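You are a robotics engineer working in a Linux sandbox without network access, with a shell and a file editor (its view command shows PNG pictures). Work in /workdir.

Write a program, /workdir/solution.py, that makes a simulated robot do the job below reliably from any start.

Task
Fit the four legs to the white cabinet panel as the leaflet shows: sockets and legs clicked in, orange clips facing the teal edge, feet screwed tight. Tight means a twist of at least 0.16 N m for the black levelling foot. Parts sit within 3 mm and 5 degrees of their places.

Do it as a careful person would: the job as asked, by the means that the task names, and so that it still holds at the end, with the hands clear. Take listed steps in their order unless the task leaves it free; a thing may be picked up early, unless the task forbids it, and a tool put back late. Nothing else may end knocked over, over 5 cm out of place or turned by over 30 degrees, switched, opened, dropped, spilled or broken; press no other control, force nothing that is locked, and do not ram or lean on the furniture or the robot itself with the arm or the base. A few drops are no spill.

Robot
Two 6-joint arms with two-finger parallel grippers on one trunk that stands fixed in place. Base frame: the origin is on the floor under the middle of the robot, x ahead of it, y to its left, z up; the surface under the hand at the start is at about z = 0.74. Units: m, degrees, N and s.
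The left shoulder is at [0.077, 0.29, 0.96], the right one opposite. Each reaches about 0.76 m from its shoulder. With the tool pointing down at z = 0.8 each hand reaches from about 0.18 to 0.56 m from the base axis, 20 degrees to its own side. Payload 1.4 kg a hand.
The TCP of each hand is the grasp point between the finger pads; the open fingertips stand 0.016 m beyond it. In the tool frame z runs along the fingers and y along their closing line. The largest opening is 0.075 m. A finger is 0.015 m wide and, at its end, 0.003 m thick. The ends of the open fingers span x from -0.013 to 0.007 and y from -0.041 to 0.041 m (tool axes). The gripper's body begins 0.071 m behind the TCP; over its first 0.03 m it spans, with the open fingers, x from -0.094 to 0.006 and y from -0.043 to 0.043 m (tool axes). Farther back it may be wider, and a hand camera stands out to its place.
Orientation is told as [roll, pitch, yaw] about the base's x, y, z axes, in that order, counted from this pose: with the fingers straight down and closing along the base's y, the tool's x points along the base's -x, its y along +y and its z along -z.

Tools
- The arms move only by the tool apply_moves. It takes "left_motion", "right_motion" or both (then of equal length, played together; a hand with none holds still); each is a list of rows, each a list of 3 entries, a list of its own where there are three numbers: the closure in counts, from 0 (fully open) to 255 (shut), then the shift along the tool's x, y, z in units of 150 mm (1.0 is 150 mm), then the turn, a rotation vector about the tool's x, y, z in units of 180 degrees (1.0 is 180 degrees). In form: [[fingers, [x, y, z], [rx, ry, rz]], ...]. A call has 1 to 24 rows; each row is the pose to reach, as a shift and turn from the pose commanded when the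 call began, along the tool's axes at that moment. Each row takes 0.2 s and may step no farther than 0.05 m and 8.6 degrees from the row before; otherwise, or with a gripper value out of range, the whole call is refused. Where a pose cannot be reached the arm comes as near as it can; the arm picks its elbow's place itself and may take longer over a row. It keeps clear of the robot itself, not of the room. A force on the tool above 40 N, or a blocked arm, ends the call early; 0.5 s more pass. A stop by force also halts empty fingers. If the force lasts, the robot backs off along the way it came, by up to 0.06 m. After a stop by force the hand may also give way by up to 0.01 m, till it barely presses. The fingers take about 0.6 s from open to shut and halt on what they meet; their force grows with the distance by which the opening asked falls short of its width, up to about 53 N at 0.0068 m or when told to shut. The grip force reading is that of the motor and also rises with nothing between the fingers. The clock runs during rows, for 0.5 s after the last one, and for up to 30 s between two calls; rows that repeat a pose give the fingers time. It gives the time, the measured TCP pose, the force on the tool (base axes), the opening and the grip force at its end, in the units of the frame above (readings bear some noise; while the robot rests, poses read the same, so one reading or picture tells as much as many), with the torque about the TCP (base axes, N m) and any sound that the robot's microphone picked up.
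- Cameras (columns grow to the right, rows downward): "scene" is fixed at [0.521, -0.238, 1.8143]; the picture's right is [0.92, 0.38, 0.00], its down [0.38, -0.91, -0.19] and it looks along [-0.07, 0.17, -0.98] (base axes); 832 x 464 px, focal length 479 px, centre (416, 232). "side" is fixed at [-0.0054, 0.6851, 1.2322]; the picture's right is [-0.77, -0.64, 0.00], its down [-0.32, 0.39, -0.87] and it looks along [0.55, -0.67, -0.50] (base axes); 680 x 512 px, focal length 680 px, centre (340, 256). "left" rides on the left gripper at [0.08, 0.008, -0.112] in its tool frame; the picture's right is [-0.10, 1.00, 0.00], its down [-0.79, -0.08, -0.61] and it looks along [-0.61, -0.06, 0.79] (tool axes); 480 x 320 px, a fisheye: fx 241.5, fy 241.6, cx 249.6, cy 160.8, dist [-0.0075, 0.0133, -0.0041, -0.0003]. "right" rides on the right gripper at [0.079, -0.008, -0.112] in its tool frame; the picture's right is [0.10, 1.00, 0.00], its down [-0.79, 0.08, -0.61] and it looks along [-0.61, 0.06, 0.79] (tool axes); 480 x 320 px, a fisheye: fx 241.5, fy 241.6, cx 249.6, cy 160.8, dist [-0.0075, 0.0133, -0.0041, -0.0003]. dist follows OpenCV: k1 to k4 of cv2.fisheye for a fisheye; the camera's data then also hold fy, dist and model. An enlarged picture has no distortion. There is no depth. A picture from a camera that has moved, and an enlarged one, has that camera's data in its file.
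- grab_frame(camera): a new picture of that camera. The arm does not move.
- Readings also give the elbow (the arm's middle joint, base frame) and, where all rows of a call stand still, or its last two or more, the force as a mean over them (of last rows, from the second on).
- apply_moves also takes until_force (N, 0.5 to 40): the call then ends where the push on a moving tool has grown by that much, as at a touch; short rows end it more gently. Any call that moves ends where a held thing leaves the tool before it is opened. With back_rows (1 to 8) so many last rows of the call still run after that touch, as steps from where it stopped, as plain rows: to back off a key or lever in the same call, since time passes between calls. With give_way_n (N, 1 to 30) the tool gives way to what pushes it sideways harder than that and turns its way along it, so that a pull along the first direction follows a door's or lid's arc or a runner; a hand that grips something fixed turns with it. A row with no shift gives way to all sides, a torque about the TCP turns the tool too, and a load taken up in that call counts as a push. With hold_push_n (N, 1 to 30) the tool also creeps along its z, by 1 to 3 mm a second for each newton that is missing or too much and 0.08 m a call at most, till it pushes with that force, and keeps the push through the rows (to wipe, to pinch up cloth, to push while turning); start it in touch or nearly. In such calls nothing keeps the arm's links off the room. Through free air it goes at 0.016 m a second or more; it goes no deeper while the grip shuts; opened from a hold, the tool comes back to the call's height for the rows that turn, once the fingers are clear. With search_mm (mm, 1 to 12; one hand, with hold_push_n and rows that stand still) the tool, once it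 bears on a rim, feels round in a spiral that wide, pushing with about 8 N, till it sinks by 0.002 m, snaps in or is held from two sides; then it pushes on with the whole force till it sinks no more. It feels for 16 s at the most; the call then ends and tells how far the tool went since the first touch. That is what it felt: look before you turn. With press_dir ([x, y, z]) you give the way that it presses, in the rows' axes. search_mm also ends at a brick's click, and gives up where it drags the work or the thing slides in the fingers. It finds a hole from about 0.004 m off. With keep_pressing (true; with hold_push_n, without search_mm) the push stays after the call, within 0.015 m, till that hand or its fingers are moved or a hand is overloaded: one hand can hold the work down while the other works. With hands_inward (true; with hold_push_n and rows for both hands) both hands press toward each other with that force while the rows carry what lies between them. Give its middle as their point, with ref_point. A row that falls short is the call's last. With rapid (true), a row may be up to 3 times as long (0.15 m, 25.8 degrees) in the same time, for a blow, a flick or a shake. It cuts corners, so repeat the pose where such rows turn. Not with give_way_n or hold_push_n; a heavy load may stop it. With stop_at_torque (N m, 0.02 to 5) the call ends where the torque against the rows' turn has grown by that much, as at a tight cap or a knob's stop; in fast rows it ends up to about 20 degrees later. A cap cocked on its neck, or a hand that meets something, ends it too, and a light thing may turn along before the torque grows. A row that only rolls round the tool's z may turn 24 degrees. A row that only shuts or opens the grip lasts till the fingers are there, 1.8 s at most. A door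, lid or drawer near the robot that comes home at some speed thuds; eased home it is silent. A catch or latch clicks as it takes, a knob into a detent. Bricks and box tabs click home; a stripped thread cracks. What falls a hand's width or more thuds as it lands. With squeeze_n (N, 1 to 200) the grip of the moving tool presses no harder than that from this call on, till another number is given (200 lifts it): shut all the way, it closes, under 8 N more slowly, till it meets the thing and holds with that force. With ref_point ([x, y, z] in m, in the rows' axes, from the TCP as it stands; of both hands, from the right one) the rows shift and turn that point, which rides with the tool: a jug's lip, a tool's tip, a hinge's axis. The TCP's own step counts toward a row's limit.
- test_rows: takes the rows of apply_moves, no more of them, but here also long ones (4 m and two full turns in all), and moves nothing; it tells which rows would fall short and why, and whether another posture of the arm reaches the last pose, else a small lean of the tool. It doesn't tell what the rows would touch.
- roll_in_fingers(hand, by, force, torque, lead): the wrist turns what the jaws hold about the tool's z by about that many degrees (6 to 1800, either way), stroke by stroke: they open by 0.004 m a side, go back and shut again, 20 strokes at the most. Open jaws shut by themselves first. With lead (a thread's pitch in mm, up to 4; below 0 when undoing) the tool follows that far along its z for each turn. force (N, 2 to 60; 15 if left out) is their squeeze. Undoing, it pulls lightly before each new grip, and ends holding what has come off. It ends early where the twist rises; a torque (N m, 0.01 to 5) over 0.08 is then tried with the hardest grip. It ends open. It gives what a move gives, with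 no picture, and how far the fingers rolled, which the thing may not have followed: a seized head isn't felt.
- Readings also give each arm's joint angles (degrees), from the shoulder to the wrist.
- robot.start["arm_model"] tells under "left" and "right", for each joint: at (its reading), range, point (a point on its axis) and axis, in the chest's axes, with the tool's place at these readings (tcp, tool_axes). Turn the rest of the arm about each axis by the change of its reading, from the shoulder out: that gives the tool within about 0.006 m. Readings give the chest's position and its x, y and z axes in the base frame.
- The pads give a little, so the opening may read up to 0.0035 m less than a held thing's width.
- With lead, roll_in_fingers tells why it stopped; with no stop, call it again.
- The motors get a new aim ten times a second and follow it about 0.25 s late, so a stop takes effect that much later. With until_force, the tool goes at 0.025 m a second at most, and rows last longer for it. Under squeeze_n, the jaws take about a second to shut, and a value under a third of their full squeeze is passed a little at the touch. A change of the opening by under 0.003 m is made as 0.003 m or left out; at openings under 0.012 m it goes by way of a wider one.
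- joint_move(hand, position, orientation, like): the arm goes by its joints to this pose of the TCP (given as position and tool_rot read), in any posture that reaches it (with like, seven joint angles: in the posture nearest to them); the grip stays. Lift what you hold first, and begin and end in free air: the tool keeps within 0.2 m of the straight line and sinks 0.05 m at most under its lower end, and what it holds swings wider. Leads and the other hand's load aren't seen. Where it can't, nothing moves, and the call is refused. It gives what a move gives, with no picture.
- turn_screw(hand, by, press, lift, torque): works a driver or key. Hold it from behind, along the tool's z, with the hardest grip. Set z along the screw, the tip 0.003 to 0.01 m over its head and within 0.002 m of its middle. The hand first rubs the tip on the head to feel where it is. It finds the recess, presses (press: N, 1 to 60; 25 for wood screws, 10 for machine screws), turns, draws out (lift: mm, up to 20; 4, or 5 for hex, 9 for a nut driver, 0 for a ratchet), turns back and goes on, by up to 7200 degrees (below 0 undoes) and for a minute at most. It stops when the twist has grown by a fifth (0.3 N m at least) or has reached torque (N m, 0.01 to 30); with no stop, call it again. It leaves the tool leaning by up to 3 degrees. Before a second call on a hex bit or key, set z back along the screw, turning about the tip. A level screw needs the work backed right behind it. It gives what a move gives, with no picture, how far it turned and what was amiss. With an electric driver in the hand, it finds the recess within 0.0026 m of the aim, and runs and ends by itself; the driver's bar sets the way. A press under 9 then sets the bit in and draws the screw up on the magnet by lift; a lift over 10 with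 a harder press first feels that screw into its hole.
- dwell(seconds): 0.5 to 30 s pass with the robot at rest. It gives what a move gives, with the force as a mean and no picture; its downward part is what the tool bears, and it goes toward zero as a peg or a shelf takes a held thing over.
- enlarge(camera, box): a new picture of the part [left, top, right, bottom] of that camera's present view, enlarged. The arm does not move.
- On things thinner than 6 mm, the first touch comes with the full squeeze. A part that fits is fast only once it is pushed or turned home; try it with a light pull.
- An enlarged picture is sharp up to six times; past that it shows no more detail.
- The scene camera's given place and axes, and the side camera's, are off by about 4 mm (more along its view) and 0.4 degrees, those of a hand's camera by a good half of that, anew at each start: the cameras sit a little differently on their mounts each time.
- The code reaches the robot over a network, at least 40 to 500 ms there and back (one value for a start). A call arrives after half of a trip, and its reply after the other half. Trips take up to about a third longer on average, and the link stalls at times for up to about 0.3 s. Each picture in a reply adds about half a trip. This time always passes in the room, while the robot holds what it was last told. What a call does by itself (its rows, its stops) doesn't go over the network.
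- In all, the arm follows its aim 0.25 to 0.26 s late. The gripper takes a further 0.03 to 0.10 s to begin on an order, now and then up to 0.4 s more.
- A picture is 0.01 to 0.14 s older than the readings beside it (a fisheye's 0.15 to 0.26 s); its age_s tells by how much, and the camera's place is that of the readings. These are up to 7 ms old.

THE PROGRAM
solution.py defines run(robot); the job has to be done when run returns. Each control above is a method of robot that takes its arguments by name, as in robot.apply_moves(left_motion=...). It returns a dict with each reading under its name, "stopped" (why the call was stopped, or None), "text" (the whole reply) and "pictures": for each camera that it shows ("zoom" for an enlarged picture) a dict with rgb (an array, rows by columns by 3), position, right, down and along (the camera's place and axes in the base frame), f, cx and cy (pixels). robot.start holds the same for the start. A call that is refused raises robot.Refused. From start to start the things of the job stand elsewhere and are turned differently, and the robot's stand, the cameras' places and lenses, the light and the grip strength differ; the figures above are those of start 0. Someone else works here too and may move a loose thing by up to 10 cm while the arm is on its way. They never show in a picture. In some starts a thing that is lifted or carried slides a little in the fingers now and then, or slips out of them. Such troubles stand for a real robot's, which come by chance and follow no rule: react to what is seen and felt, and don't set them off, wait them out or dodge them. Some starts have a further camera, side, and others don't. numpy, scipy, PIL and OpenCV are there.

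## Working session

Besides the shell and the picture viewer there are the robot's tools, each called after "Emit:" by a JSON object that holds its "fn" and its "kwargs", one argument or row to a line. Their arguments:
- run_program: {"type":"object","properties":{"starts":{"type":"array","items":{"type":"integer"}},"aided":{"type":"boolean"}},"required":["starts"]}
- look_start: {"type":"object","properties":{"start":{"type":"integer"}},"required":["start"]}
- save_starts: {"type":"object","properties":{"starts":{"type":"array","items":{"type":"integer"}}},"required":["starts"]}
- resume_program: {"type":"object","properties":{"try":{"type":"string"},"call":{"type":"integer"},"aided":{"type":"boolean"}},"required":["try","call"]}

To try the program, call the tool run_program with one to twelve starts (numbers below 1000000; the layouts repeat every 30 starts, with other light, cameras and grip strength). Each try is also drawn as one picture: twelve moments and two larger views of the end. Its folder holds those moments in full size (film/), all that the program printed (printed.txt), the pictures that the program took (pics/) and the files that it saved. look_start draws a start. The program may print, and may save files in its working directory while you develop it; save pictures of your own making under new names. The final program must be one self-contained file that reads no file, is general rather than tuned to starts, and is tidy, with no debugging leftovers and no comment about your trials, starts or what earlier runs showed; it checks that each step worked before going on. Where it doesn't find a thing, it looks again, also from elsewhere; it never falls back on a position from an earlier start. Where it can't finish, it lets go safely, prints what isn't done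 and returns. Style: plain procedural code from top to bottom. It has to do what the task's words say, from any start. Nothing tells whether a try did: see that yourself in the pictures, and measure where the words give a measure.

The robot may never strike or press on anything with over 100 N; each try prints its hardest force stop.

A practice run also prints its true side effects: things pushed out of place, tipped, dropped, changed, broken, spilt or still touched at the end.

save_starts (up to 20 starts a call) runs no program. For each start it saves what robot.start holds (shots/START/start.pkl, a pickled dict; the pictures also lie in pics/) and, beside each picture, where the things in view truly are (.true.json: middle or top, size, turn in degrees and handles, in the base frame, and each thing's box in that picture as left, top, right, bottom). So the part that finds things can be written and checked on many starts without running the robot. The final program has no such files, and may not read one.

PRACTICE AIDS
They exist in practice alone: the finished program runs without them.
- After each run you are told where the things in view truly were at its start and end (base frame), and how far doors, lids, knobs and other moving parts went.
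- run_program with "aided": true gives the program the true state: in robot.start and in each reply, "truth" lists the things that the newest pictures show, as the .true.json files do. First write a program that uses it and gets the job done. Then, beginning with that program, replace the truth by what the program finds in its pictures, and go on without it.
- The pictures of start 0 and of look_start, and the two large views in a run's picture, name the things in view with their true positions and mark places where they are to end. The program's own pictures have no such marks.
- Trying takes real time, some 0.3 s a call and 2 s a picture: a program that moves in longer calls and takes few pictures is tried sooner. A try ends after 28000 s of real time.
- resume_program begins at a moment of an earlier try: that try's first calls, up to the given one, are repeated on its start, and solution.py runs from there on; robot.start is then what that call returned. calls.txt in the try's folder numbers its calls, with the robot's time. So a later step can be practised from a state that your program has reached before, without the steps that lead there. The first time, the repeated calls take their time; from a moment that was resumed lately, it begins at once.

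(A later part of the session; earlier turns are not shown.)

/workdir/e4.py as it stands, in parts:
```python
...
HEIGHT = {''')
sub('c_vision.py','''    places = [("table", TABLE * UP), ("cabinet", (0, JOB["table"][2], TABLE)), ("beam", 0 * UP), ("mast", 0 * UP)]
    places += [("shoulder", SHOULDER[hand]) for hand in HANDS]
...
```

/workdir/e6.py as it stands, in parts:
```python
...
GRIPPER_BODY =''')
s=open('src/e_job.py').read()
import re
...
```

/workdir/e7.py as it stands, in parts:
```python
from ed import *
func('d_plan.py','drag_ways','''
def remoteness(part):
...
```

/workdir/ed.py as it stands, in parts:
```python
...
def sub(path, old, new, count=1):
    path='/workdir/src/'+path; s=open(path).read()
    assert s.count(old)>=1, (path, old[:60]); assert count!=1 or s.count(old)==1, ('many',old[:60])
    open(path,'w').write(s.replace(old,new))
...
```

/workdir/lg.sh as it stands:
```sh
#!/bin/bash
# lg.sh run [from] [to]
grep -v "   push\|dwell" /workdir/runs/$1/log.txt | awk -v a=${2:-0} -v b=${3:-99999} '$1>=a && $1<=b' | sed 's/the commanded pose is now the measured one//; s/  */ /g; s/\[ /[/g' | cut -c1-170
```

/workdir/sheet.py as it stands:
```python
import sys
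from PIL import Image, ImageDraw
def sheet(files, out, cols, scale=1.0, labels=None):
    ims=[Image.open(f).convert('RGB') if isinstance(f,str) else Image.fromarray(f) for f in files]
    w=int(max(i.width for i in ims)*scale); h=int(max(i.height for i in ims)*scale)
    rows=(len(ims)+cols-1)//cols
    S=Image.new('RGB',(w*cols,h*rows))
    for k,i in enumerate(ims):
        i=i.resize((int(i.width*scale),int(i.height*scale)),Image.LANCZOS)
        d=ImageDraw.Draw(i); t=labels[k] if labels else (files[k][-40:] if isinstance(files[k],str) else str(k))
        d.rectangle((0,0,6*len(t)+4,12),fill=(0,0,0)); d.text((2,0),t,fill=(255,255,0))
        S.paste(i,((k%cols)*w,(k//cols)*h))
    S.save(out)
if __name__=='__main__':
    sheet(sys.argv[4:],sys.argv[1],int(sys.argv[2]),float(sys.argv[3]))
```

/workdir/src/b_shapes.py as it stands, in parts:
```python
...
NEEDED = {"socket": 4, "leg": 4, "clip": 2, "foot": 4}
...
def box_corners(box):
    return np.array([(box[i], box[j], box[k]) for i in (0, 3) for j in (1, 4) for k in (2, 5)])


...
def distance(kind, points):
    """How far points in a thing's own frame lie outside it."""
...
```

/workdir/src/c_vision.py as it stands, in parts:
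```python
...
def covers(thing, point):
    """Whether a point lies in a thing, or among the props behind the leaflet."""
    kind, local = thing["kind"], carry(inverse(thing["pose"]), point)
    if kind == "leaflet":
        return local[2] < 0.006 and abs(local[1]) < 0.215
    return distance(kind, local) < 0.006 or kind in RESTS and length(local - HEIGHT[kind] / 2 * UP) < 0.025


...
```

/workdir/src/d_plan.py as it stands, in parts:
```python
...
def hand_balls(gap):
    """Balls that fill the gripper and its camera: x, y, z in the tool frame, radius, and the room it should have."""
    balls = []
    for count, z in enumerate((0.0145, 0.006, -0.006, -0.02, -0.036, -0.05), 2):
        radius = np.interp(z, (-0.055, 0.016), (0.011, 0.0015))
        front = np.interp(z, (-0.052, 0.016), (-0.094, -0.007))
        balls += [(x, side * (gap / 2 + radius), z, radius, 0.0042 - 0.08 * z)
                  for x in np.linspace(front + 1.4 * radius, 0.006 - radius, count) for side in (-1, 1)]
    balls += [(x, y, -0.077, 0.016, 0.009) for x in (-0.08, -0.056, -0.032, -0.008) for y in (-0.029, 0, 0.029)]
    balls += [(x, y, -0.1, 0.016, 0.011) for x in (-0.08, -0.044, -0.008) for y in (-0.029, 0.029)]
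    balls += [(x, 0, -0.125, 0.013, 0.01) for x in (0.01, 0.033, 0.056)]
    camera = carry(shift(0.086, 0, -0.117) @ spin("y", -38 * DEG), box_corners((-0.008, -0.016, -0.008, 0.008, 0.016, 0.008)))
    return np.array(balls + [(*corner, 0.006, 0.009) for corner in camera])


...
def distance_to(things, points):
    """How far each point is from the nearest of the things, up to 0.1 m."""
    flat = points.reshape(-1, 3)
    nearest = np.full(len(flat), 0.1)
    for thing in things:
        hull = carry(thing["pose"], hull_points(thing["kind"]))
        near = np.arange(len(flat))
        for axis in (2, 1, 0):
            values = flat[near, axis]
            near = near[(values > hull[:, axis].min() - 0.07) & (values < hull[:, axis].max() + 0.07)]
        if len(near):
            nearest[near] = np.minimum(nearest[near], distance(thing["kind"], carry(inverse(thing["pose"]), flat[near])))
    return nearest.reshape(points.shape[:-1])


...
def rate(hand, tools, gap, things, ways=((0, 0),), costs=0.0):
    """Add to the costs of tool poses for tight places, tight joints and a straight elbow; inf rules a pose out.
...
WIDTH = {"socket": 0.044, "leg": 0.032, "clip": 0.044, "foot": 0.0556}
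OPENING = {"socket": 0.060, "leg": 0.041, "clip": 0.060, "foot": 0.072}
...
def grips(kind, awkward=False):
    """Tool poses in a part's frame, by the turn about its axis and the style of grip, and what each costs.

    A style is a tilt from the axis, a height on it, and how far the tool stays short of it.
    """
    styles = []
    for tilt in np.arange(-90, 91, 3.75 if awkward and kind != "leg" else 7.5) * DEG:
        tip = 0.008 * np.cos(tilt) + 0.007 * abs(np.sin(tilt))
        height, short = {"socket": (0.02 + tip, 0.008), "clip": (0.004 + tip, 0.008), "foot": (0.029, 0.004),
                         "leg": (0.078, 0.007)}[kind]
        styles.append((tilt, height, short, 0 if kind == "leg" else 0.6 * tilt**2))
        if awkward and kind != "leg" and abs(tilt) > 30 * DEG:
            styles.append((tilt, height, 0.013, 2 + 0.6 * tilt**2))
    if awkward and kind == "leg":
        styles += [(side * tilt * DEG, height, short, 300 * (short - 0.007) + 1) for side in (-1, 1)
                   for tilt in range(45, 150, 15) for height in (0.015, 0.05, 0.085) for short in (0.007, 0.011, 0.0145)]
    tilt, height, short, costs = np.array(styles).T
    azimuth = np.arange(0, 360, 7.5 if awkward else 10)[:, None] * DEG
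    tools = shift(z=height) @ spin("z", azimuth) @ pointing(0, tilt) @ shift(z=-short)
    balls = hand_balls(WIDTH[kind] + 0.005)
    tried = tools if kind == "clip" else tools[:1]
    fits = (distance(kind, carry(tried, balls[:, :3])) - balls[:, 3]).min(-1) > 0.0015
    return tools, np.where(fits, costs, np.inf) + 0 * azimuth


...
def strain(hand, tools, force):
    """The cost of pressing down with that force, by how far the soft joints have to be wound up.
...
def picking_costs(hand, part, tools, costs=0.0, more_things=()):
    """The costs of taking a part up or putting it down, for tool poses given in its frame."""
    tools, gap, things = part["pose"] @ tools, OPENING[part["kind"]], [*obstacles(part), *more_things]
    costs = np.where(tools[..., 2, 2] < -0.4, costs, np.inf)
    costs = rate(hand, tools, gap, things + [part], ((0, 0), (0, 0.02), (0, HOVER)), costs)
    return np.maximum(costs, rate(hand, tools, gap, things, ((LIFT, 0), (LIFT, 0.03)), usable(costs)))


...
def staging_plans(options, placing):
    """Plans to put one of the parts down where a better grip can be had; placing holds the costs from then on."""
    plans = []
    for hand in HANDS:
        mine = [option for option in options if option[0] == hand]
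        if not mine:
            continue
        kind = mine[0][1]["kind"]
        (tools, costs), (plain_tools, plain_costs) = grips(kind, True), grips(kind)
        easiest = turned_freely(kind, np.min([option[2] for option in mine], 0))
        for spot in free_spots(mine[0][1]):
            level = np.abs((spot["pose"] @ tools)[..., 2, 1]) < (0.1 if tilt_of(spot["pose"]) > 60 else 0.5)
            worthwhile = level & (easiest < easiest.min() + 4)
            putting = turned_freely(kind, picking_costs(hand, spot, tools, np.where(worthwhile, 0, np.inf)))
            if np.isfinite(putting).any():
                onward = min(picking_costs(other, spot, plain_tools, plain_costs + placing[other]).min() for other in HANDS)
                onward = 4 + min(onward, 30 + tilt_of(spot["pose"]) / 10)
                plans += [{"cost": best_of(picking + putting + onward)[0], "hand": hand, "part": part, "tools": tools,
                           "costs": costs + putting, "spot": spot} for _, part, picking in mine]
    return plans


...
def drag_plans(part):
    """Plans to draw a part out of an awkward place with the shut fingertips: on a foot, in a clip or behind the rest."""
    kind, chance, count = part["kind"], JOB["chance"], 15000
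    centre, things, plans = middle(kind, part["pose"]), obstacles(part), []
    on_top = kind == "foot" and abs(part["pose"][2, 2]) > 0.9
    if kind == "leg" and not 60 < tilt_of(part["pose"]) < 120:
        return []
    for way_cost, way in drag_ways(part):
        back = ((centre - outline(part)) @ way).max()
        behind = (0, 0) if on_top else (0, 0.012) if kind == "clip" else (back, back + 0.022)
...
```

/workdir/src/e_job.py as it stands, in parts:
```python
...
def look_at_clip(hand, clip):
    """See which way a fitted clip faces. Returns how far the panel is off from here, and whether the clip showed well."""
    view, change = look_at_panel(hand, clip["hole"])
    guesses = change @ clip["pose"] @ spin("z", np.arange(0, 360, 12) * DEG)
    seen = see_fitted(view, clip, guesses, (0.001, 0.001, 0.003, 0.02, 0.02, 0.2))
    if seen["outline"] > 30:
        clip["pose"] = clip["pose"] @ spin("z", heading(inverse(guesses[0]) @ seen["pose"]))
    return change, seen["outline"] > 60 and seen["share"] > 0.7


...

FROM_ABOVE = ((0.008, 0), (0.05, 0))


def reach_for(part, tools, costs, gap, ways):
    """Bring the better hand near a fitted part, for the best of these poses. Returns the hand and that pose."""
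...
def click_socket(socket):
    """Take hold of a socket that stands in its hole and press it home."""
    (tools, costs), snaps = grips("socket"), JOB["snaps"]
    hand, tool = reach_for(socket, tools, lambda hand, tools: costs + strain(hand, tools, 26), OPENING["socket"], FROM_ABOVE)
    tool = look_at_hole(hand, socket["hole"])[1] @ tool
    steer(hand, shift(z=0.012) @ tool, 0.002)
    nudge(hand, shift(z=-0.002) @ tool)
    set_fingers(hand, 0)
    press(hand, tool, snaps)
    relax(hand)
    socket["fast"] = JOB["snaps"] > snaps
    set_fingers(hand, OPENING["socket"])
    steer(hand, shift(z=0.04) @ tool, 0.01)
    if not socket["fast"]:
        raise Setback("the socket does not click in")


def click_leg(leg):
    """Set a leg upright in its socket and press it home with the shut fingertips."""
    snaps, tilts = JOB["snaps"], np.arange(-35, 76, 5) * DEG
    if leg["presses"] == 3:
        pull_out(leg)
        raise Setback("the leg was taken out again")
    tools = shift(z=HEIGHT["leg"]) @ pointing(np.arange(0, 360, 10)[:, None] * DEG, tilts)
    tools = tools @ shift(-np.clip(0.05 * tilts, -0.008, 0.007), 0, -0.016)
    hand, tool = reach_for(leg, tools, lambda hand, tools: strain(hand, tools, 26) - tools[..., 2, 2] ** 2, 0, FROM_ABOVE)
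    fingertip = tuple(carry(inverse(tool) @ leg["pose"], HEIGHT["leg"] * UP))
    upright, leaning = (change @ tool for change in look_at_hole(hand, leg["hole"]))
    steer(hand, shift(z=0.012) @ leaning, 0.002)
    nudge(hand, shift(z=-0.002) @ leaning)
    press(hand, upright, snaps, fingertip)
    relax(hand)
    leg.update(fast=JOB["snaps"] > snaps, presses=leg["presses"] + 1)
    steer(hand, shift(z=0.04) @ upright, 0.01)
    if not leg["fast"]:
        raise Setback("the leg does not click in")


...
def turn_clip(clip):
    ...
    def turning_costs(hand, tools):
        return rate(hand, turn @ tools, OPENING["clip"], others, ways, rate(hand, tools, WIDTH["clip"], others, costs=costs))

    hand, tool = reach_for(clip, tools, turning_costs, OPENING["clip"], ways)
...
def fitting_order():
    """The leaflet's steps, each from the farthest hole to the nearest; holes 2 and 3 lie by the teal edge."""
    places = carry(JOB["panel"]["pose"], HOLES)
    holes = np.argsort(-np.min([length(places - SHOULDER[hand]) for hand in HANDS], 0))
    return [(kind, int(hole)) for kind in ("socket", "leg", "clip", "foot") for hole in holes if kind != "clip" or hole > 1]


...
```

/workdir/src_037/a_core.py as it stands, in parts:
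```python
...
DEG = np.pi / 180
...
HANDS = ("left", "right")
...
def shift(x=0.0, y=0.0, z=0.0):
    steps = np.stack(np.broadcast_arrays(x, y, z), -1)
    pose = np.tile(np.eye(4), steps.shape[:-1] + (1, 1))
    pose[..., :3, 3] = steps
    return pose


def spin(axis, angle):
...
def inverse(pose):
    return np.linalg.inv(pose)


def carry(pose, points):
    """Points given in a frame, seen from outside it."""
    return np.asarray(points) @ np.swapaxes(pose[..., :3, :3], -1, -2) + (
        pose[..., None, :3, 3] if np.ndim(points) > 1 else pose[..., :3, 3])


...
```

```bash
cd /workdir && python - <<'E'
from ed import *
sub('c_vision.py','abs(local[1]) < 0.215','abs(local[1]) < 0.24')
sub('d_plan.py','''    camera = carry(shift(0.086, 0, -0.117) @ spin("y", -38 * DEG), box_corners((-0.008, -0.016, -0.008, 0.008, 0.016, 0.008)))
''','''    housing = box_corners((-0.008, -0.016, -0.008, 0.008, 0.016, 0.008))
    camera = carry(shift(0.086, 0, -0.117) @ spin("y", -38 * DEG), housing)
''')
sub('d_plan.py','''            nearest[near] = np.minimum(nearest[near], distance(thing["kind"], carry(inverse(thing["pose"]), flat[near])))
''','''            local = carry(inverse(thing["pose"]), flat[near])
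            nearest[near] = np.minimum(nearest[near], distance(thing["kind"], local))
''')
sub('d_plan.py','''        styles += [(side * tilt * DEG, height, short, 300 * (short - 0.007) + 1) for side in (-1, 1)
                   for tilt in range(45, 150, 15) for height in (0.015, 0.05, 0.085) for short in (0.007, 0.011, 0.0145)]
''','''        styles += [(side * tilt * DEG, height, short, 300 * (short - 0.007) + 1)
                   for side in (-1, 1) for tilt in range(45, 150, 15)
                   for height in (0.015, 0.05, 0.085) for short in (0.007, 0.011, 0.0145)]
''')
sub('d_plan.py','''                onward = min(picking_costs(other, spot, plain_tools, plain_costs + placing[other]).min() for other in HANDS)
''','''                onward = min(picking_costs(other, spot, plain_tools, plain_costs + placing[other]).min()
                             for other in HANDS)
''')
sub('d_plan.py','''"""Plans to draw a part out of an awkward place with the shut fingertips: on a foot, in a clip or behind the rest."""''','''"""Plans to draw a part out of an awkward place with shut fingertips: on a foot, in a clip, behind the rest."""''')
sub('e_job.py','''"""See which way a fitted clip faces. Returns how far the panel is off from here, and whether the clip showed well."""''','''"""See which way a fitted clip faces. Returns how far the panel is off from here and if the clip showed well."""''')
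sub('e_job.py','''    hand, tool = reach_for(socket, tools, lambda hand, tools: costs + strain(hand, tools, 26), OPENING["socket"], FROM_ABOVE)
''','''    hand, tool = reach_for(socket, tools, lambda hand, tools: costs + strain(hand, tools, 26), OPENING["socket"])
''')
sub('e_job.py','''strain(hand, tools, 26) - tools[..., 2, 2] ** 2, 0, FROM_ABOVE)''','''strain(hand, tools, 26) - tools[..., 2, 2] ** 2, 0)''')
sub('e_job.py','''FROM_ABOVE = ((0.008, 0), (0.05, 0))


def reach_for(part, tools, costs, gap, ways):''','''def reach_for(part, tools, costs, gap, ways=((0.008, 0), (0.05, 0))):''')
sub('e_job.py','''        return rate(hand, turn @ tools, OPENING["clip"], others, ways, rate(hand, tools, WIDTH["clip"], others, costs=costs))
''','''        holding = rate(hand, tools, WIDTH["clip"], others, costs=costs)
        return rate(hand, turn @ tools, OPENING["clip"], others, ways, holding)
''')
sub('e_job.py','''    return [(kind, int(hole)) for kind in ("socket", "leg", "clip", "foot") for hole in holes if kind != "clip" or hole > 1]
''','''    return [(kind, int(hole)) for kind in NEEDED for hole in holes if kind != "clip" or hole > 1]
''')
E
awk 'length>120{print FILENAME": "FNR": "length}' src/[a-e]_*.py; ./mk.sh ''
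```

```text
2159 solution.py
```

Emit:
{"fn": "run_program", "kwargs": {
  "starts": [157,128,111,130,131,132],
  "aided": true
}}

```text
start 157: the program ran to its end; ended at 1368 s after 525 calls; force stops 0; side effects: none; picture: runs/041_start157/film.png
truly, at the start (base frame, m): white cabinet panel middle [0.352, -0.03, 0.749], turned -90.0 degrees; orange plinth clip middle [0.453, 0.297, 0.748], turned 124.0 degrees; orange plinth clip middle [0.511, -0.32, 0.748], turned 141.0 degrees; black leg socket middle [0.431, 0.185, 0.764], turned -88.0 degrees; grey cabinet leg middle [0.178, 0.095, 0.756], turned -166.0 degrees; black levelling foot middle [0.258, 0.184, 0.757], turned -73.0 degrees; black leg socket middle [0.611, -0.301, 0.76], turned -156.0 degrees; grey cabinet leg middle [0.512, -0.211, 0.756], turned 4.0 degrees; black levelling foot middle [0.309, -0.365, 0.757], turned -91.0 degrees; black leg socket middle [0.581, 0.3, 0.76], turned 131.0 degrees; grey cabinet leg middle [0.268, 0.363, 0.756], turned -155.0 degrees; black levelling foot middle [0.228, 0.272, 0.757], turned -94.0 degrees; black leg socket middle [0.276, -0.285, 0.76], turned -34.0 degrees; grey cabinet leg middle [0.195, -0.357, 0.756], turned 166.0 degrees; black levelling foot middle [0.185, -0.25, 0.757], turned -132.0 degrees; socket rack middle [0.375, -0.238, 0.748], turned -93.0 degrees
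truly, at the end (base frame, m): white cabinet panel middle [0.351, -0.03, 0.749], turned -90.0 degrees; orange plinth clip middle [0.453, 0.297, 0.748], turned 124.0 degrees; orange plinth clip middle [0.511, -0.32, 0.748], turned 141.0 degrees; black leg socket middle [0.43, 0.075, 0.766], turned 142.0 degrees; grey cabinet leg middle [0.178, 0.095, 0.756], turned -166.0 degrees; black levelling foot middle [0.258, 0.184, 0.757], turned -73.0 degrees; black leg socket middle [0.279, -0.135, 0.766], turned -71.0 degrees; grey cabinet leg middle [0.429, -0.135, 0.813], turned -169.0 degrees; black levelling foot middle [0.309, -0.365, 0.757], turned -91.0 degrees; black leg socket middle [0.28, 0.075, 0.766], turned 99.0 degrees; grey cabinet leg middle [0.43, 0.075, 0.813], turned 104.0 degrees; black levelling foot middle [0.228, 0.272, 0.757], turned -94.0 degrees; black leg socket middle [0.429, -0.135, 0.766], turned 18.0 degrees; grey cabinet leg middle [0.28, 0.075, 0.813], turned 74.0 degrees; black levelling foot middle [0.185, -0.25, 0.757], turned -132.0 degrees; shelf pin box middle [0.224, -0.668, 0.903], turned -86.0 degrees
194 Setback: the leg is not where it was.
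204 Setback: the leg is not where it was.
214 Setback: the leg is not where it was.
223 Setback: the leg is not where it was.
233 Setback: the leg is not where it was.
244 Setback: the leg is not where it was.
342 Setback: the leg is not where it was.
353 Setback: the leg is not where it was.
363 Setback: the leg is not where it was.
373 Setback: the leg is not where it was.
383 Setback: the leg is not where it was.
393 Setback: the leg is not where it was.
426 Setback: the leg is not where it was.
480 Setback: no leg can be reached.
485 Setback: no leg can be reached.
490 Setback: no leg can be reached.
495 Setback: no leg can be reached.
500 Setback: no leg can be reached.
505 Setback: no leg can be reached.
510 Setback: no leg can be reached.
515 Setback: no leg can be reached.
520 Setback: no leg can be reached.
525 Not done: the leg at hole 3, the clip at hole 2, the clip at hole 3, the foot at hole 0, the foot at hole 1, the foot at hole 2, the foot at hole 3

start 128: the program ran to its end; ended at 2509 s after 1300 calls; force stops 0; side effects: none; picture: runs/041_start128/film.png
truly, at the start (base frame, m): white cabinet panel middle [0.552, -0.08, 0.749], turned -90.0 degrees; orange plinth clip middle [0.654, 0.226, 0.748], turned 29.0 degrees; orange plinth clip middle [0.756, -0.409, 0.748], turned -68.0 degrees; black leg socket middle [0.487, 0.122, 0.764], turned -90.0 degrees; grey cabinet leg middle [0.438, 0.262, 0.756], turned 157.0 degrees; black levelling foot middle [0.337, 0.081, 0.757], turned -116.0 degrees; black leg socket middle [0.488, -0.389, 0.76], turned -88.0 degrees; grey cabinet leg middle [0.674, -0.432, 0.756], turned 177.0 degrees; black levelling foot middle [0.361, -0.395, 0.757], turned 1.0 degrees; black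 leg socket middle [0.524, 0.266, 0.76], turned -92.0 degrees; grey cabinet leg middle [0.727, 0.001, 0.756], turned 7.0 degrees; black levelling foot middle [0.373, 0.217, 0.757], turned 65.0 degrees; black leg socket middle [0.436, -0.28, 0.76], turned -82.0 degrees; grey cabinet leg middle [0.71, -0.297, 0.756], turned -1.0 degrees; black levelling foot middle [0.371, -0.166, 0.757], turned 115.0 degrees; socket rack middle [0.585, -0.297, 0.748], turned -90.0 degrees
truly, at the end (base frame, m): white cabinet panel middle [0.545, -0.08, 0.749], turned -93.0 degrees; orange plinth clip middle [0.459, -0.18, 0.794], turned -94.0 degrees; orange plinth clip middle [0.471, 0.029, 0.794], turned -95.0 degrees; black leg socket middle [0.629, 0.02, 0.766], turned -120.0 degrees; grey cabinet leg middle [0.479, 0.029, 0.813], turned -145.0 degrees; black levelling foot middle [0.629, 0.02, 0.859], turned -83.0 degrees; black leg socket middle [0.468, -0.181, 0.766], turned -54.0 degrees; grey cabinet leg middle [0.468, -0.181, 0.813], turned 135.0 degrees; black levelling foot middle [0.468, -0.181, 0.859], turned -27.0 degrees; black leg socket middle [0.479, 0.029, 0.766], turned 51.0 degrees; grey cabinet leg middle [0.629, 0.02, 0.813], turned 108.0 degrees; black levelling foot middle [0.479, 0.029, 0.859], turned 112.0 degrees; black leg socket middle [0.617, -0.189, 0.766], turned -61.0 degrees; grey cabinet leg middle [0.617, -0.189, 0.813], turned -144.0 degrees; black levelling foot middle [0.617, -0.189, 0.859], turned 70.0 degrees; shelf pin box middle [0.424, -0.718, 0.903], turned -86.0 degrees
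1229 Setback: the left arm does not reach there.
1259 Setback: the left arm does not reach there.
1300 All done.

start 111: the program ran to its end; ended at 2158 s after 989 calls; force stops 0; side effects: none; picture: runs/041_start111/film.png
truly, at the start (base frame, m): white cabinet panel middle [0.422, -0.025, 0.749], turned 0.0 degrees; orange plinth clip middle [0.57, 0.284, 0.748], turned 109.0 degrees; orange plinth clip middle [0.585, -0.209, 0.748], turned -178.0 degrees; black leg socket middle [0.387, 0.25, 0.76], turned -49.0 degrees; grey cabinet leg middle [0.407, 0.326, 0.756], turned -86.0 degrees; black levelling foot middle [0.276, 0.165, 0.757], turned 87.0 degrees; black leg socket middle [0.393, -0.239, 0.764], turned -83.0 degrees; grey cabinet leg middle [0.203, -0.38, 0.756], turned -137.0 degrees; black levelling foot middle [0.252, -0.202, 0.757], turned -161.0 degrees; black leg socket middle [0.467, 0.172, 0.764], turned -103.0 degrees; grey cabinet leg middle [0.257, 0.347, 0.756], turned -60.0 degrees; black levelling foot middle [0.279, 0.263, 0.757], turned -61.0 degrees; black leg socket middle [0.732, -0.301, 0.76], turned -20.0 degrees; grey cabinet leg middle [0.442, -0.362, 0.756], turned 59.0 degrees; black levelling foot middle [0.247, -0.293, 0.757], turned -122.0 degrees; socket rack middle [0.424, 0.182, 0.748], turned -103.0 degrees
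truly, at the end (base frame, m): white cabinet panel middle [0.414, -0.027, 0.749], turned -4.0 degrees; orange plinth clip middle [0.514, -0.115, 0.794], turned -3.0 degrees; orange plinth clip middle [0.305, -0.101, 0.794], turned -5.0 degrees; black leg socket middle [0.315, 0.058, 0.766], turned -122.0 degrees; grey cabinet leg middle [0.524, 0.044, 0.813], turned 82.0 degrees; black levelling foot middle [0.524, 0.044, 0.859], turned 140.0 degrees; black leg socket middle [0.514, -0.106, 0.766], turned -32.0 degrees; grey cabinet leg middle [0.304, -0.092, 0.813], turned -105.0 degrees; black levelling foot middle [0.514, -0.106, 0.859], turned 3.0 degrees; black leg socket middle [0.524, 0.044, 0.766], turned 149.0 degrees; grey cabinet leg middle [0.315, 0.058, 0.813], turned 75.0 degrees; black levelling foot middle [0.315, 0.058, 0.859], turned 105.0 degrees; black leg socket middle [0.304, -0.092, 0.766], turned 61.0 degrees; grey cabinet leg middle [0.514, -0.106, 0.813], turned -92.0 degrees; black levelling foot middle [0.304, -0.092, 0.859], turned -3.0 degrees; shelf pin box middle [0.274, -0.668, 0.903], turned -86.0 degrees
306 Setback: no leg can be reached.
311 Setback: no leg can be reached.
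316 Setback: no leg can be reached.
339 Setback: the leg is not where it was.
989 All done.

start 130: the program ran to its end; ended at 2212 s after 1002 calls; force stops 0; side effects: none; picture: runs/041_start130/film.png
truly, at the start (base frame, m): white cabinet panel middle [0.395, -0.039, 0.749], turned -89.0 degrees; orange plinth clip middle [0.532, 0.298, 0.748], turned 8.0 degrees; orange plinth clip middle [0.531, -0.272, 0.748], turned -136.0 degrees; black leg socket middle [0.39, 0.187, 0.764], turned -90.0 degrees; grey cabinet leg middle [0.269, 0.167, 0.756], turned 94.0 degrees; black levelling foot middle [0.454, 0.287, 0.757], turned 173.0 degrees; black leg socket middle [0.345, -0.242, 0.764], turned -94.0 degrees; grey cabinet leg middle [0.394, -0.32, 0.756], turned -81.0 degrees; black levelling foot middle [0.186, -0.18, 0.757], turned 26.0 degrees; black leg socket middle [0.558, 0.216, 0.76], turned 83.0 degrees; grey cabinet leg middle [0.343, 0.348, 0.756], turned -121.0 degrees; black levelling foot middle [0.289, 0.244, 0.757], turned -4.0 degrees; black leg socket middle [0.435, -0.248, 0.764], turned -94.0 degrees; grey cabinet leg middle [0.694, -0.267, 0.756], turned 58.0 degrees; black levelling foot middle [0.245, -0.281, 0.757], turned -102.0 degrees; socket rack middle [0.39, -0.245, 0.748], turned -94.0 degrees
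truly, at the end (base frame, m): white cabinet panel middle [0.39, -0.037, 0.749], turned -92.0 degrees; orange plinth clip middle [0.312, 0.07, 0.794], turned -92.0 degrees; orange plinth clip middle [0.305, -0.14, 0.794], turned -90.0 degrees; black leg socket middle [0.472, 0.065, 0.766], turned -137.0 degrees; grey cabinet leg middle [0.472, 0.065, 0.813], turned 103.0 degrees; black levelling foot middle [0.472, 0.065, 0.859], turned 142.0 degrees; black leg socket middle [0.314, -0.139, 0.766], turned -16.0 degrees; grey cabinet leg middle [0.464, -0.145, 0.813], turned 134.0 degrees; black levelling foot middle [0.186, -0.18, 0.757], turned 26.0 degrees; black leg socket middle [0.322, 0.07, 0.766], turned 47.0 degrees; grey cabinet leg middle [0.322, 0.07, 0.813], turned 62.0 degrees; black levelling foot middle [0.322, 0.07, 0.859], turned -83.0 degrees; black leg socket middle [0.464, -0.145, 0.766], turned -11.0 degrees; grey cabinet leg middle [0.314, -0.139, 0.813], turned -56.0 degrees; black levelling foot middle [0.464, -0.145, 0.859], turned -133.0 degrees; shelf pin box middle [0.274, -0.668, 0.903], turned -86.0 degrees
579 Setback: the foot is not where it was.
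588 Setback: the foot is not where it was.
597 Setback: the foot is not where it was.
606 Setback: the foot is not where it was.
616 Setback: the foot is not where it was.
625 Setback: the foot is not where it was.
754 Setback: the foot is not where it was.
763 Setback: the foot is not where it was.
772 Setback: the foot is not where it was.
781 Setback: the foot is not where it was.
790 Setback: the foot is not where it was.
799 Setback: the foot is not where it was.
923 Setback: the foot is not where it was.
932 Setback: the foot is not where it was.
941 Setback: the foot is not where it was.
950 Setback: the foot is not where it was.
959 Setback: the foot is not where it was.
968 Setback: the foot is not where it was.
977 Setback: the foot is not where it was.
986 Setback: the foot is not where it was.
995 Setback: the foot is not where it was.
1002 Not done: the foot at hole 3

start 131: the program ran to its end; ended at 2553 s after 1280 calls; force stops 0; side effects: none; picture: runs/041_start131/film.png
truly, at the start (base frame, m): white cabinet panel middle [0.452, -0.03, 0.749], turned -90.0 degrees; orange plinth clip middle [0.58, 0.308, 0.748], turned -58.0 degrees; orange plinth clip middle [0.607, -0.302, 0.748], turned 159.0 degrees; black leg socket middle [0.44, 0.187, 0.764], turned -90.0 degrees; grey cabinet leg middle [0.467, 0.285, 0.756], turned 163.0 degrees; black levelling foot middle [0.288, 0.302, 0.757], turned 66.0 degrees; black leg socket middle [0.278, -0.204, 0.76], turned -26.0 degrees; grey cabinet leg middle [0.246, -0.313, 0.756], turned -55.0 degrees; black levelling foot middle [0.287, -0.057, 0.757], turned 91.0 degrees; black leg socket middle [0.53, 0.187, 0.764], turned -90.0 degrees; grey cabinet leg middle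 [0.283, 0.179, 0.756], turned 147.0 degrees; black levelling foot middle [0.668, 0.281, 0.757], turned 167.0 degrees; black leg socket middle [0.564, -0.383, 0.76], turned -81.0 degrees; grey cabinet leg middle [0.456, -0.389, 0.756], turned -126.0 degrees; black levelling foot middle [0.388, -0.348, 0.757], turned -87.0 degrees; socket rack middle [0.485, -0.247, 0.748], turned -90.0 degrees
truly, at the end (base frame, m): white cabinet panel middle [0.451, -0.028, 0.749], turned -89.0 degrees; orange plinth clip middle [0.368, 0.075, 0.794], turned -89.0 degrees; orange plinth clip middle [0.372, -0.135, 0.794], turned -90.0 degrees; black leg socket middle [0.378, 0.076, 0.766], turned -24.0 degrees; grey cabinet leg middle [0.528, 0.078, 0.813], turned -152.0 degrees; black levelling foot middle [0.378, 0.076, 0.859], turned -133.0 degrees; black leg socket middle [0.531, -0.132, 0.766], turned 160.0 degrees; grey cabinet leg middle [0.381, -0.134, 0.813], turned -90.0 degrees; black levelling foot middle [0.528, 0.078, 0.859], turned 159.0 degrees; black leg socket middle [0.528, 0.078, 0.766], turned 167.0 degrees; grey cabinet leg middle [0.378, 0.076, 0.813], turned 95.0 degrees; black levelling foot middle [0.381, -0.134, 0.859], turned 80.0 degrees; black leg socket middle [0.381, -0.134, 0.766], turned 1.0 degrees; grey cabinet leg middle [0.531, -0.132, 0.813], turned -71.0 degrees; black levelling foot middle [0.531, -0.132, 0.859], turned -26.0 degrees; shelf pin box middle [0.324, -0.668, 0.903], turned -86.0 degrees
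211 Setback: the socket does not stand in its place.
498 Setback: the leg does not go in.
699 Setback: the clip does not go in.
725 Setback: the clip does not go in.
1280 All done.

start 132: the program ran to its end; ended at 1879 s after 952 calls; force stops 0; side effects: none; picture: runs/041_start132/film.png
truly, at the start (base frame, m): white cabinet panel middle [0.418, -0.039, 0.749], turned -92.0 degrees; orange plinth clip middle [0.598, 0.305, 0.748], turned -138.0 degrees; orange plinth clip middle [0.486, -0.326, 0.748], turned -111.0 degrees; black leg socket middle [0.469, 0.2, 0.764], turned -85.0 degrees; grey cabinet leg middle [0.422, 0.325, 0.756], turned 55.0 degrees; black levelling foot middle [0.314, 0.177, 0.757], turned 168.0 degrees; black leg socket middle [0.659, -0.261, 0.76], turned -93.0 degrees; grey cabinet leg middle [0.516, -0.398, 0.756], turned 75.0 degrees; black levelling foot middle [0.35, -0.286, 0.757], turned -171.0 degrees; black leg socket middle [0.616, 0.209, 0.76], turned 85.0 degrees; grey cabinet leg middle [0.389, 0.196, 0.756], turned -154.0 degrees; black levelling foot middle [0.318, 0.306, 0.757], turned 4.0 degrees; black leg socket middle [0.53, -0.247, 0.764], turned -90.0 degrees; grey cabinet leg middle [0.283, -0.4, 0.756], turned 112.0 degrees; black levelling foot middle [0.377, -0.381, 0.757], turned 177.0 degrees; bar handle middle [0.401, -0.517, 0.894], turned -91.0 degrees
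truly, at the end (base frame, m): white cabinet panel middle [0.413, -0.037, 0.749], turned -94.0 degrees; orange plinth clip middle [0.339, 0.072, 0.794], turned -93.0 degrees; orange plinth clip middle [0.325, -0.137, 0.794], turned -94.0 degrees; black leg socket middle [0.498, 0.063, 0.766], turned 46.0 degrees; grey cabinet leg middle [0.484, -0.147, 0.813], turned 71.0 degrees; black levelling foot middle [0.498, 0.063, 0.859], turned -110.0 degrees; black leg socket middle [0.348, 0.072, 0.766], turned 19.0 degrees; grey cabinet leg middle [0.348, 0.072, 0.813], turned -138.0 degrees; black levelling foot middle [0.484, -0.147, 0.859], turned -165.0 degrees; black leg socket middle [0.334, -0.137, 0.766], turned -22.0 degrees; grey cabinet leg middle [0.498, 0.063, 0.813], turned 80.0 degrees; black levelling foot middle [0.348, 0.072, 0.859], turned 72.0 degrees; black leg socket middle [0.484, -0.147, 0.766], turned 13.0 degrees; grey cabinet leg middle [0.334, -0.137, 0.813], turned -91.0 degrees; black levelling foot middle [0.334, -0.137, 0.859], turned -67.0 degrees; shelf pin box middle [0.324, -0.668, 0.903], turned -86.0 degrees
952 All done.
```

```bash
cd /workdir && ./lg.sh 041_start157 170 490
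```

```text
172 in_hand share 1.00 found 67 moved [-0.8 -0.4 0.7] [0. 0.3 -0. ] err[1.4 2.1 2.4] tilt 0/0
174 in_hand share 1.00 found 70 moved [0.5 1.5 0.3] [-0.4 0.4 0.2] err[1.9 0.9 -0.3] tilt 1/1
175 at_hole share 1.00 found 98 moved [1.3 2. -0.9] [0.2 -0. 0.2]
179 enters True [-0.3 -1.4 -4.1] tilt 23
181 ! ['heard: snap']
181 pressed [-0. -0.8 0.4] tilt 23
181 sinks True [-0. -0.8 0.4]
191 survey ccffffllll panel [360. -25.8] -180.0 off [5. 4.2 0. ]
191 STEP ('leg', 0) t 372
191 plan right 23.9 [181.9 99.2 755.4] tilt 90 drag [-0. 10.] tool tilt 0
194 look_at share 0.06 found 153 moved [0.9 -2.7 0.5] 85deg err[-0.1 -2.7 -0.1] tilt 90/90
194 PRINT Setback: the leg is not where it was.
194 via persist > fit_part > drag > look_at
201 survey ccffffllll panel [360. -25.8] -180.0 off [5. 4.2 0. ]
201 STEP ('leg', 0) t 402
201 plan right 23.0 [181.9 99.2 755.4] tilt 89 drag [0. -10.] tool tilt 0
204 look_at share 0.06 found 151 moved [3.7 1.6 0.5] 114deg err[2.6 1.6 -0. ] tilt 90/90
204 PRINT Setback: the leg is not where it was.
204 via persist > fit_part > drag > look_at
212 survey ccffffllll panel [360. -25.8] -180.0 off [5. 4.2 0. ]
212 STEP ('leg', 0) t 435
212 plan right 25.3 [182. 99.2 755.4] tilt 89 drag [-0. 10.] tool tilt 1
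214 look_at share 0.09 found 152 moved [0.3 4.2 0.6] 96deg err[-0.7 4.1 0. ] tilt 89/90
214 PRINT Setback: the leg is not where it was.
214 via persist > fit_part > drag > look_at
221 survey ccffffllll panel [360. -25.8] -180.0 off [5. 4.2 0. ]
221 STEP ('leg', 0) t 467
221 plan right 24.0 [182. 99.2 755.4] tilt 90 drag [-0. 10.] tool tilt 0
223 look_at share 0.07 found 154 moved [0.3 -16.5 0.5] 85deg err[-0.7 -16.6 -0.1] tilt 89/90
223 PRINT Setback: the leg is not where it was.
223 via persist > fit_part > drag > look_at
230 survey ccffffllll panel [360. -25.8] -180.0 off [5. 4.2 0. ]
230 STEP ('leg', 0) t 496
230 plan right 24.9 [182. 99.2 755.4] tilt 90 drag [0.1 -10. ] tool tilt 4
233 look_at share 0.08 found 151 moved [2.4 3. 0.6] 111deg err[1.4 3. -0. ] tilt 90/90
233 PRINT Setback: the leg is not where it was.
233 via persist > fit_part > drag > look_at
241 survey ccffffllll panel [360. -25.8] 180.0 off [5. 4.2 0. ]
241 STEP ('leg', 0) t 530
241 plan right 25.8 [182. 99.2 755.4] tilt 89 drag [0. -10.] tool tilt 3
244 look_at share 0.07 found 152 moved [0.8 6.9 0.5] 98deg err[-0.2 6.8 -0. ] tilt 89/90
244 PRINT Setback: the leg is not where it was.
244 via persist > fit_part > drag > look_at
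252 survey ccffffllll panel [360. -25.8] -180.0 off [5. 4.2 0. ]
252 STEP ('leg', 0) t 560
252 plan left 1.5 [272.5 366.9 755.9] tilt 87 
255 look_at share 0.94 found 150 moved [0.3 0.5 0.4] 2deg err[-0.2 0.3 0.3] tilt 89/90
262 shut 0.0308 tilt 17
265 in_hand share 0.96 found 102 moved [1.2 0.7 -1.2] [-0.1 -0.3 0.5] err[-0.3 -0.5 1.2] tilt 88/89
267 in_hand share 0.96 found 104 moved [0.6 -0.6 0.3] [-0.1 0.5 0.4] err[-1.6 -0.3 1.3] tilt 1/1
268 at_hole share 1.00 found 65 moved [-1.3 -1. -0.1] [-0.1 -0.1 -0.4] | socket 0.97 88 top [1.2 -2.2 1.6] tilt 0.1
271 enters True [-0.3 0.5 -4.6] tilt 75
272 sinks True [0.5 0.4 4.8]
278 at_hole share 1.00 found 95 moved [0.4 -0.1 -0.6] [-0.1 0.4 -0.1] | leg 0.91 151 top [0.6 -0.7 3.3] tilt 0.1
282 ! ['heard: snap']
282 pressed [-0.1 1.1 -0.8] tilt 5
292 survey ccffffffll panel [359.8 -25.6] -179.9 off [5.8 4.4 0. ]
292 STEP ('leg', 1) t 624
292 plan right 1.2 [517.7 -205.6 755.4] tilt 88 
296 look_at share 0.86 found 151 moved [0.6 -0.9 -0. ] 0deg err[0.4 0. -0.7] tilt 88/90
305 shut 0.0304 tilt 13
308 in_hand share 0.95 found 97 moved [1.7 0.9 0.3] [0.2 1.7 -0.6] err[-0.8 1.7 0.1] tilt 90/90
311 in_hand share 0.95 found 85 moved [6.3 -0.3 -1.4] [0. 0.6 -0.2] err[2.7 0.8 -8.3] tilt 1/1
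312 at_hole share 1.00 found 69 moved [-0.7 -2.1 -0.2] [-0.3 -0.2 -0.4] | socket 0.92 75 top [-1.9 -0.2 -0.9] tilt 0.2
318 enters True [-2.2 -2.1 -7.9] tilt 77
319 sinks True [-0.5 -0.7 7.5]
325 at_hole share 1.00 found 94 moved [-0.1 0.4 -0. ] [-0. 0. 0.2] | leg 0.94 150 top [-1.5 2.2 4.7] tilt 2.2
329 ! ['heard: snap']
329 pressed [-0.7 -1.1 -1.3] tilt 0
339 survey ccffffll panel [359.9 -25.6] -179.9 off [5.9 4.3 0. ]
339 STEP ('leg', 2) t 695
339 plan right 24.4 [182. 99.2 755.5] tilt 89 drag [0. -10.] tool tilt 1
342 look_at share 0.06 found 149 moved [12.1 -9.3 0.6] 42deg err[10.1 -9.4 0.1] tilt 89/90
342 PRINT Setback: the leg is not where it was.
342 via persist > fit_part > drag > look_at
350 survey ccffffll panel [359.9 -25.6] -179.9 off [5.9 4.4 0. ]
350 STEP ('leg', 2) t 721
350 plan right 24.1 [182. 99.2 755.4] tilt 89 drag [0. -10.] tool tilt 0
353 look_at share 0.08 found 151 moved [0.9 3.6 0.6] 103deg err[-1. 3.5 -0. ] tilt 90/90
353 PRINT Setback: the leg is not where it was.
353 via persist > fit_part > drag > look_at
361 survey ccffffll panel [359.9 -25.6] -179.9 off [5.9 4.4 0. ]
361 STEP ('leg', 2) t 748
361 plan right 22.7 [182. 99.2 755.4] tilt 90 drag [-0. 10.] tool tilt 3
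363 look_at share 0.10 found 151 moved [-0.3 9.4 0.5] 90deg err[-2.2 9.3 -0. ] tilt 88/90
363 PRINT Setback: the leg is not where it was.
363 via persist > fit_part > drag > look_at
370 survey ccffffll panel [359.9 -25.6] -179.9 off [5.9 4.4 0. ]
370 STEP ('leg', 2) t 775
370 plan right 26.4 [182. 99.2 755.4] tilt 89 drag [0. -10.] tool tilt 3
373 look_at share 0.05 found 149 moved [15.5 -11.9 0.7] 34deg err[13.6 -12.1 0.1] tilt 90/90
373 PRINT Setback: the leg is not where it was.
373 via persist > fit_part > drag > look_at
381 survey ccffffll panel [359.9 -25.6] -179.9 off [5.9 4.3 0. ]
381 STEP ('leg', 2) t 802
381 plan right 22.8 [182.1 99.2 755.4] tilt 90 drag [-0. 10.] tool tilt 1
383 look_at share 0.10 found 153 moved [-0.3 13. 0.5] 87deg err[-2.1 12.8 -0.1] tilt 89/90
383 PRINT Setback: the leg is not where it was.
383 via persist > fit_part > drag > look_at
390 survey ccffffll panel [359.9 -25.6] -179.9 off [5.9 4.4 0. ]
390 STEP ('leg', 2) t 826
390 plan right 26.1 [182. 99.2 755.4] tilt 89 drag [0. -10.] tool tilt 1
393 look_at share 0.05 found 148 moved [13.1 -12.3 0.6] 41deg err[11.1 -12.4 0.1] tilt 89/90
393 PRINT Setback: the leg is not where it was.
393 via persist > fit_part > drag > look_at
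401 survey ccffffll panel [359.9 -25.6] -179.9 off [5.9 4.4 0. ]
401 STEP ('leg', 2) t 853
401 plan right 9.6 [201.1 -353.3 756.3] tilt 89 stage [540. -190.]
404 look_at share 0.80 found 155 moved [2.8 -1.2 -0.5] 3deg err[2.9 -1.9 -0.2] tilt 91/90
410 shut 0.0304 tilt 26
415 in_hand share 0.89 found 77 moved [0.4 1.7 0.4] [-0. -0.7 -0. ] err[0. 2.9 -0.2] tilt 90/89
419 plan left 2.5 [540. -140. 756.] tilt 90 
426 look_at share 0.68 found 39 moved [-5.6 -0.7 0.1] 2deg err[-1.5 2. 0.1] tilt 88/90
426 PRINT Setback: the leg is not where it was.
426 via persist > fit_part > pick > look_at
434 survey ccffffll panel [359.8 -25.6] -179.9 off [5.8 4.4 0. ]
434 STEP ('leg', 2) t 909
434 plan left 4.7 [534.9 -142.2 755.4] tilt 88 
437 look_at share 0.77 found 73 moved [0.3 5.5 0.9] 0deg err[-0.5 5.9 0.3] tilt 88/90
444 shut 0.0308 tilt 51
447 in_hand share 1.00 found 33 moved [-3.7 -0.3 5.1] [0.5 -0.9 0.4] err[-0.3 2.2 0.7] tilt 89/90
450 in_hand share 0.99 found 33 moved [-0.3 0. -0.8] [-0.3 -0.7 -0.3] err[-0.1 0.5 1.8] tilt 1/1
451 at_hole share 1.00 found 29 moved [0.2 0.7 -0. ] [-0. -0. 0.2] | socket 1.00 25 top [-0.3 -0.2 0.1] tilt 0.3
456 enters False [-0. -0.4 -1.9] tilt 39
459 enters True [-0.4 0.9 -9.7] tilt 39
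460 sinks True [-1.2 1. 5. ]
466 at_hole share 1.00 found 68 moved [-0.2 -0.2 -0. ] [-0. 0. -0.1] | leg 0.95 148 top [2.1 2.5 5.2] tilt 3.2
471 ! ['heard: snap']
471 pressed [-2.5 -0.3 -0.7] tilt 5
480 survey ccffffl panel [359.9 -25.6] -179.9 off [5.9 4.4 0. ]
480 STEP ('leg', 3) t 994
480 PRINT Setback: no leg can be reached.
480 via persist > fit_part
485 survey ccffffl panel [359.9 -25.6] -179.9 off [5.9 4.4 0. ]
485 STEP ('leg', 3) t 1021
485 PRINT Setback: no leg can be reached.
485 via persist > fit_part
490 survey ccffffl panel [359.9 -25.6] -179.9 off [5.9 4.4 0. ]
490 STEP ('leg', 3) t 1047
490 PRINT Setback: no leg can be reached.
490 via persist > fit_part
```

```bash
cd /workdir && ./lg.sh 041_start130 560 640; ls runs/041_start130 | grep -v pkl | sed -n 90,125p
```

```text
564 ! stopped in row 6 (left hand): the torque grew by the amount asked; 
565 stroke 6 z 876.1 T -0.02 F [-0.3 0.3 -0.3]
569 turned 1081
576 survey fff panel [388.4 -26.2] 178.5 off [-3.6 9.9 0. ]
576 STEP ('foot', 1) t 1166
576 plan right 2.5 [182.4 -170.2 756.6] tilt 3 
579 look_at share 0.11 found 101 moved [4.3 1.6 -0.1] 1deg err[4.3 1.5 -0.5] tilt 2/0
579 PRINT Setback: the foot is not where it was.
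579 via persist > fit_part > pick > look_at
586 survey fff panel [388.4 -26.2] 178.5 off [-3.6 9.8 0. ]
586 STEP ('foot', 1) t 1183
586 plan right 5.6 [182.3 -170.2 756.6] tilt 3 
588 look_at share 0.14 found 93 moved [3.5 -13.9 -0.1] 1deg err[3.4 -13.9 -0.5] tilt 2/0
588 PRINT Setback: the foot is not where it was.
588 via persist > fit_part > pick > look_at
595 survey fff panel [388.4 -26.2] 178.5 off [-3.6 9.8 0. ]
595 STEP ('foot', 1) t 1198
595 plan right 8.4 [182.2 -170.2 756.6] tilt 3 
597 look_at share 0.20 found 102 moved [0.9 1.6 -0.2] 1deg err[0.8 1.5 -0.6] tilt 2/0
597 PRINT Setback: the foot is not where it was.
597 via persist > fit_part > pick > look_at
604 survey fff panel [388.4 -26.2] 178.5 off [-3.6 9.8 0. ]
604 STEP ('foot', 1) t 1216
604 plan right 11.5 [182.3 -170.2 756.5] tilt 3 
606 look_at share 0.17 found 101 moved [0.5 1.1 -0.1] 1deg err[0.4 1. -0.6] tilt 2/0
606 PRINT Setback: the foot is not where it was.
606 via persist > fit_part > pick > look_at
613 survey fff panel [388.4 -26.2] 178.5 off [-3.6 9.8 0. ]
613 STEP ('foot', 1) t 1233
613 plan right 10.3 [182.3 -170.2 756.6] tilt 3 drag [9. -4.3] tool tilt 9
616 look_at share 0.19 found 101 moved [0.3 0.8 -0. ] 0deg err[0.2 0.8 -0.5] tilt 3/0
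616 PRINT Setback: the foot is not where it was.
616 via persist > fit_part > drag > look_at
623 survey fff panel [388.4 -26.2] 178.5 off [-3.6 9.8 0. ]
623 STEP ('foot', 1) t 1260
623 plan right 10.2 [182.3 -170.2 756.6] tilt 3 drag [8.8 -4.7] tool tilt 5
625 look_at share 0.25 found 102 moved [-0. 1.1 -0.1] 1deg err[-0.1 1. -0.5] tilt 3/0
625 PRINT Setback: the foot is not where it was.
625 via persist > fit_part > drag > look_at
632 survey fff panel [388.4 -26.2] 178.5 off [-3.6 9.8 0. ]
632 STEP ('foot', 1) t 1285
632 plan right 0.3 [241.8 -270.8 756.4] tilt 3 
636 look_at share 1.00 found 115 moved [1.1 -0.9 0.6] 3deg err[1.6 -0.5 0. ] tilt 2/0
z_0646_hand.jpg
z_0647_hole.jpg
z_0657_hole.jpg
z_0751_survey.jpg
z_0754_at.jpg
z_0761_survey.jpg
z_0763_at.jpg
z_0770_survey.jpg
z_0772_at.jpg
z_0779_survey.jpg
z_0781_at.jpg
z_0788_survey.jpg
z_0790_at.jpg
z_0797_survey.jpg
z_0799_at.jpg
z_0806_survey.jpg
z_0808_at.jpg
z_0817_hand.jpg
z_0819_hand.jpg
z_0820_hole.jpg
z_0829_hole.jpg
z_0921_survey.jpg
z_0923_at.jpg
z_0930_survey.jpg
z_0932_at.jpg
z_0939_survey.jpg
z_0941_at.jpg
z_0948_survey.jpg
z_0950_at.jpg
z_0957_survey.jpg
z_0959_at.jpg
z_0966_survey.jpg
z_0968_at.jpg
z_0975_survey.jpg
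z_0977_at.jpg
z_0984_survey.jpg
```

```bash
cd /workdir && python sheet.py v/a.png 3 0.6 runs/041_start157/z_0194_at.jpg runs/041_start157/z_0204_at.jpg runs/041_start157/z_0426_at.jpg runs/041_start130/z_0579_at.jpg runs/041_start130/z_0588_at.jpg runs/041_start130/z_0616_at.jpg
```

```text
(no output)
```

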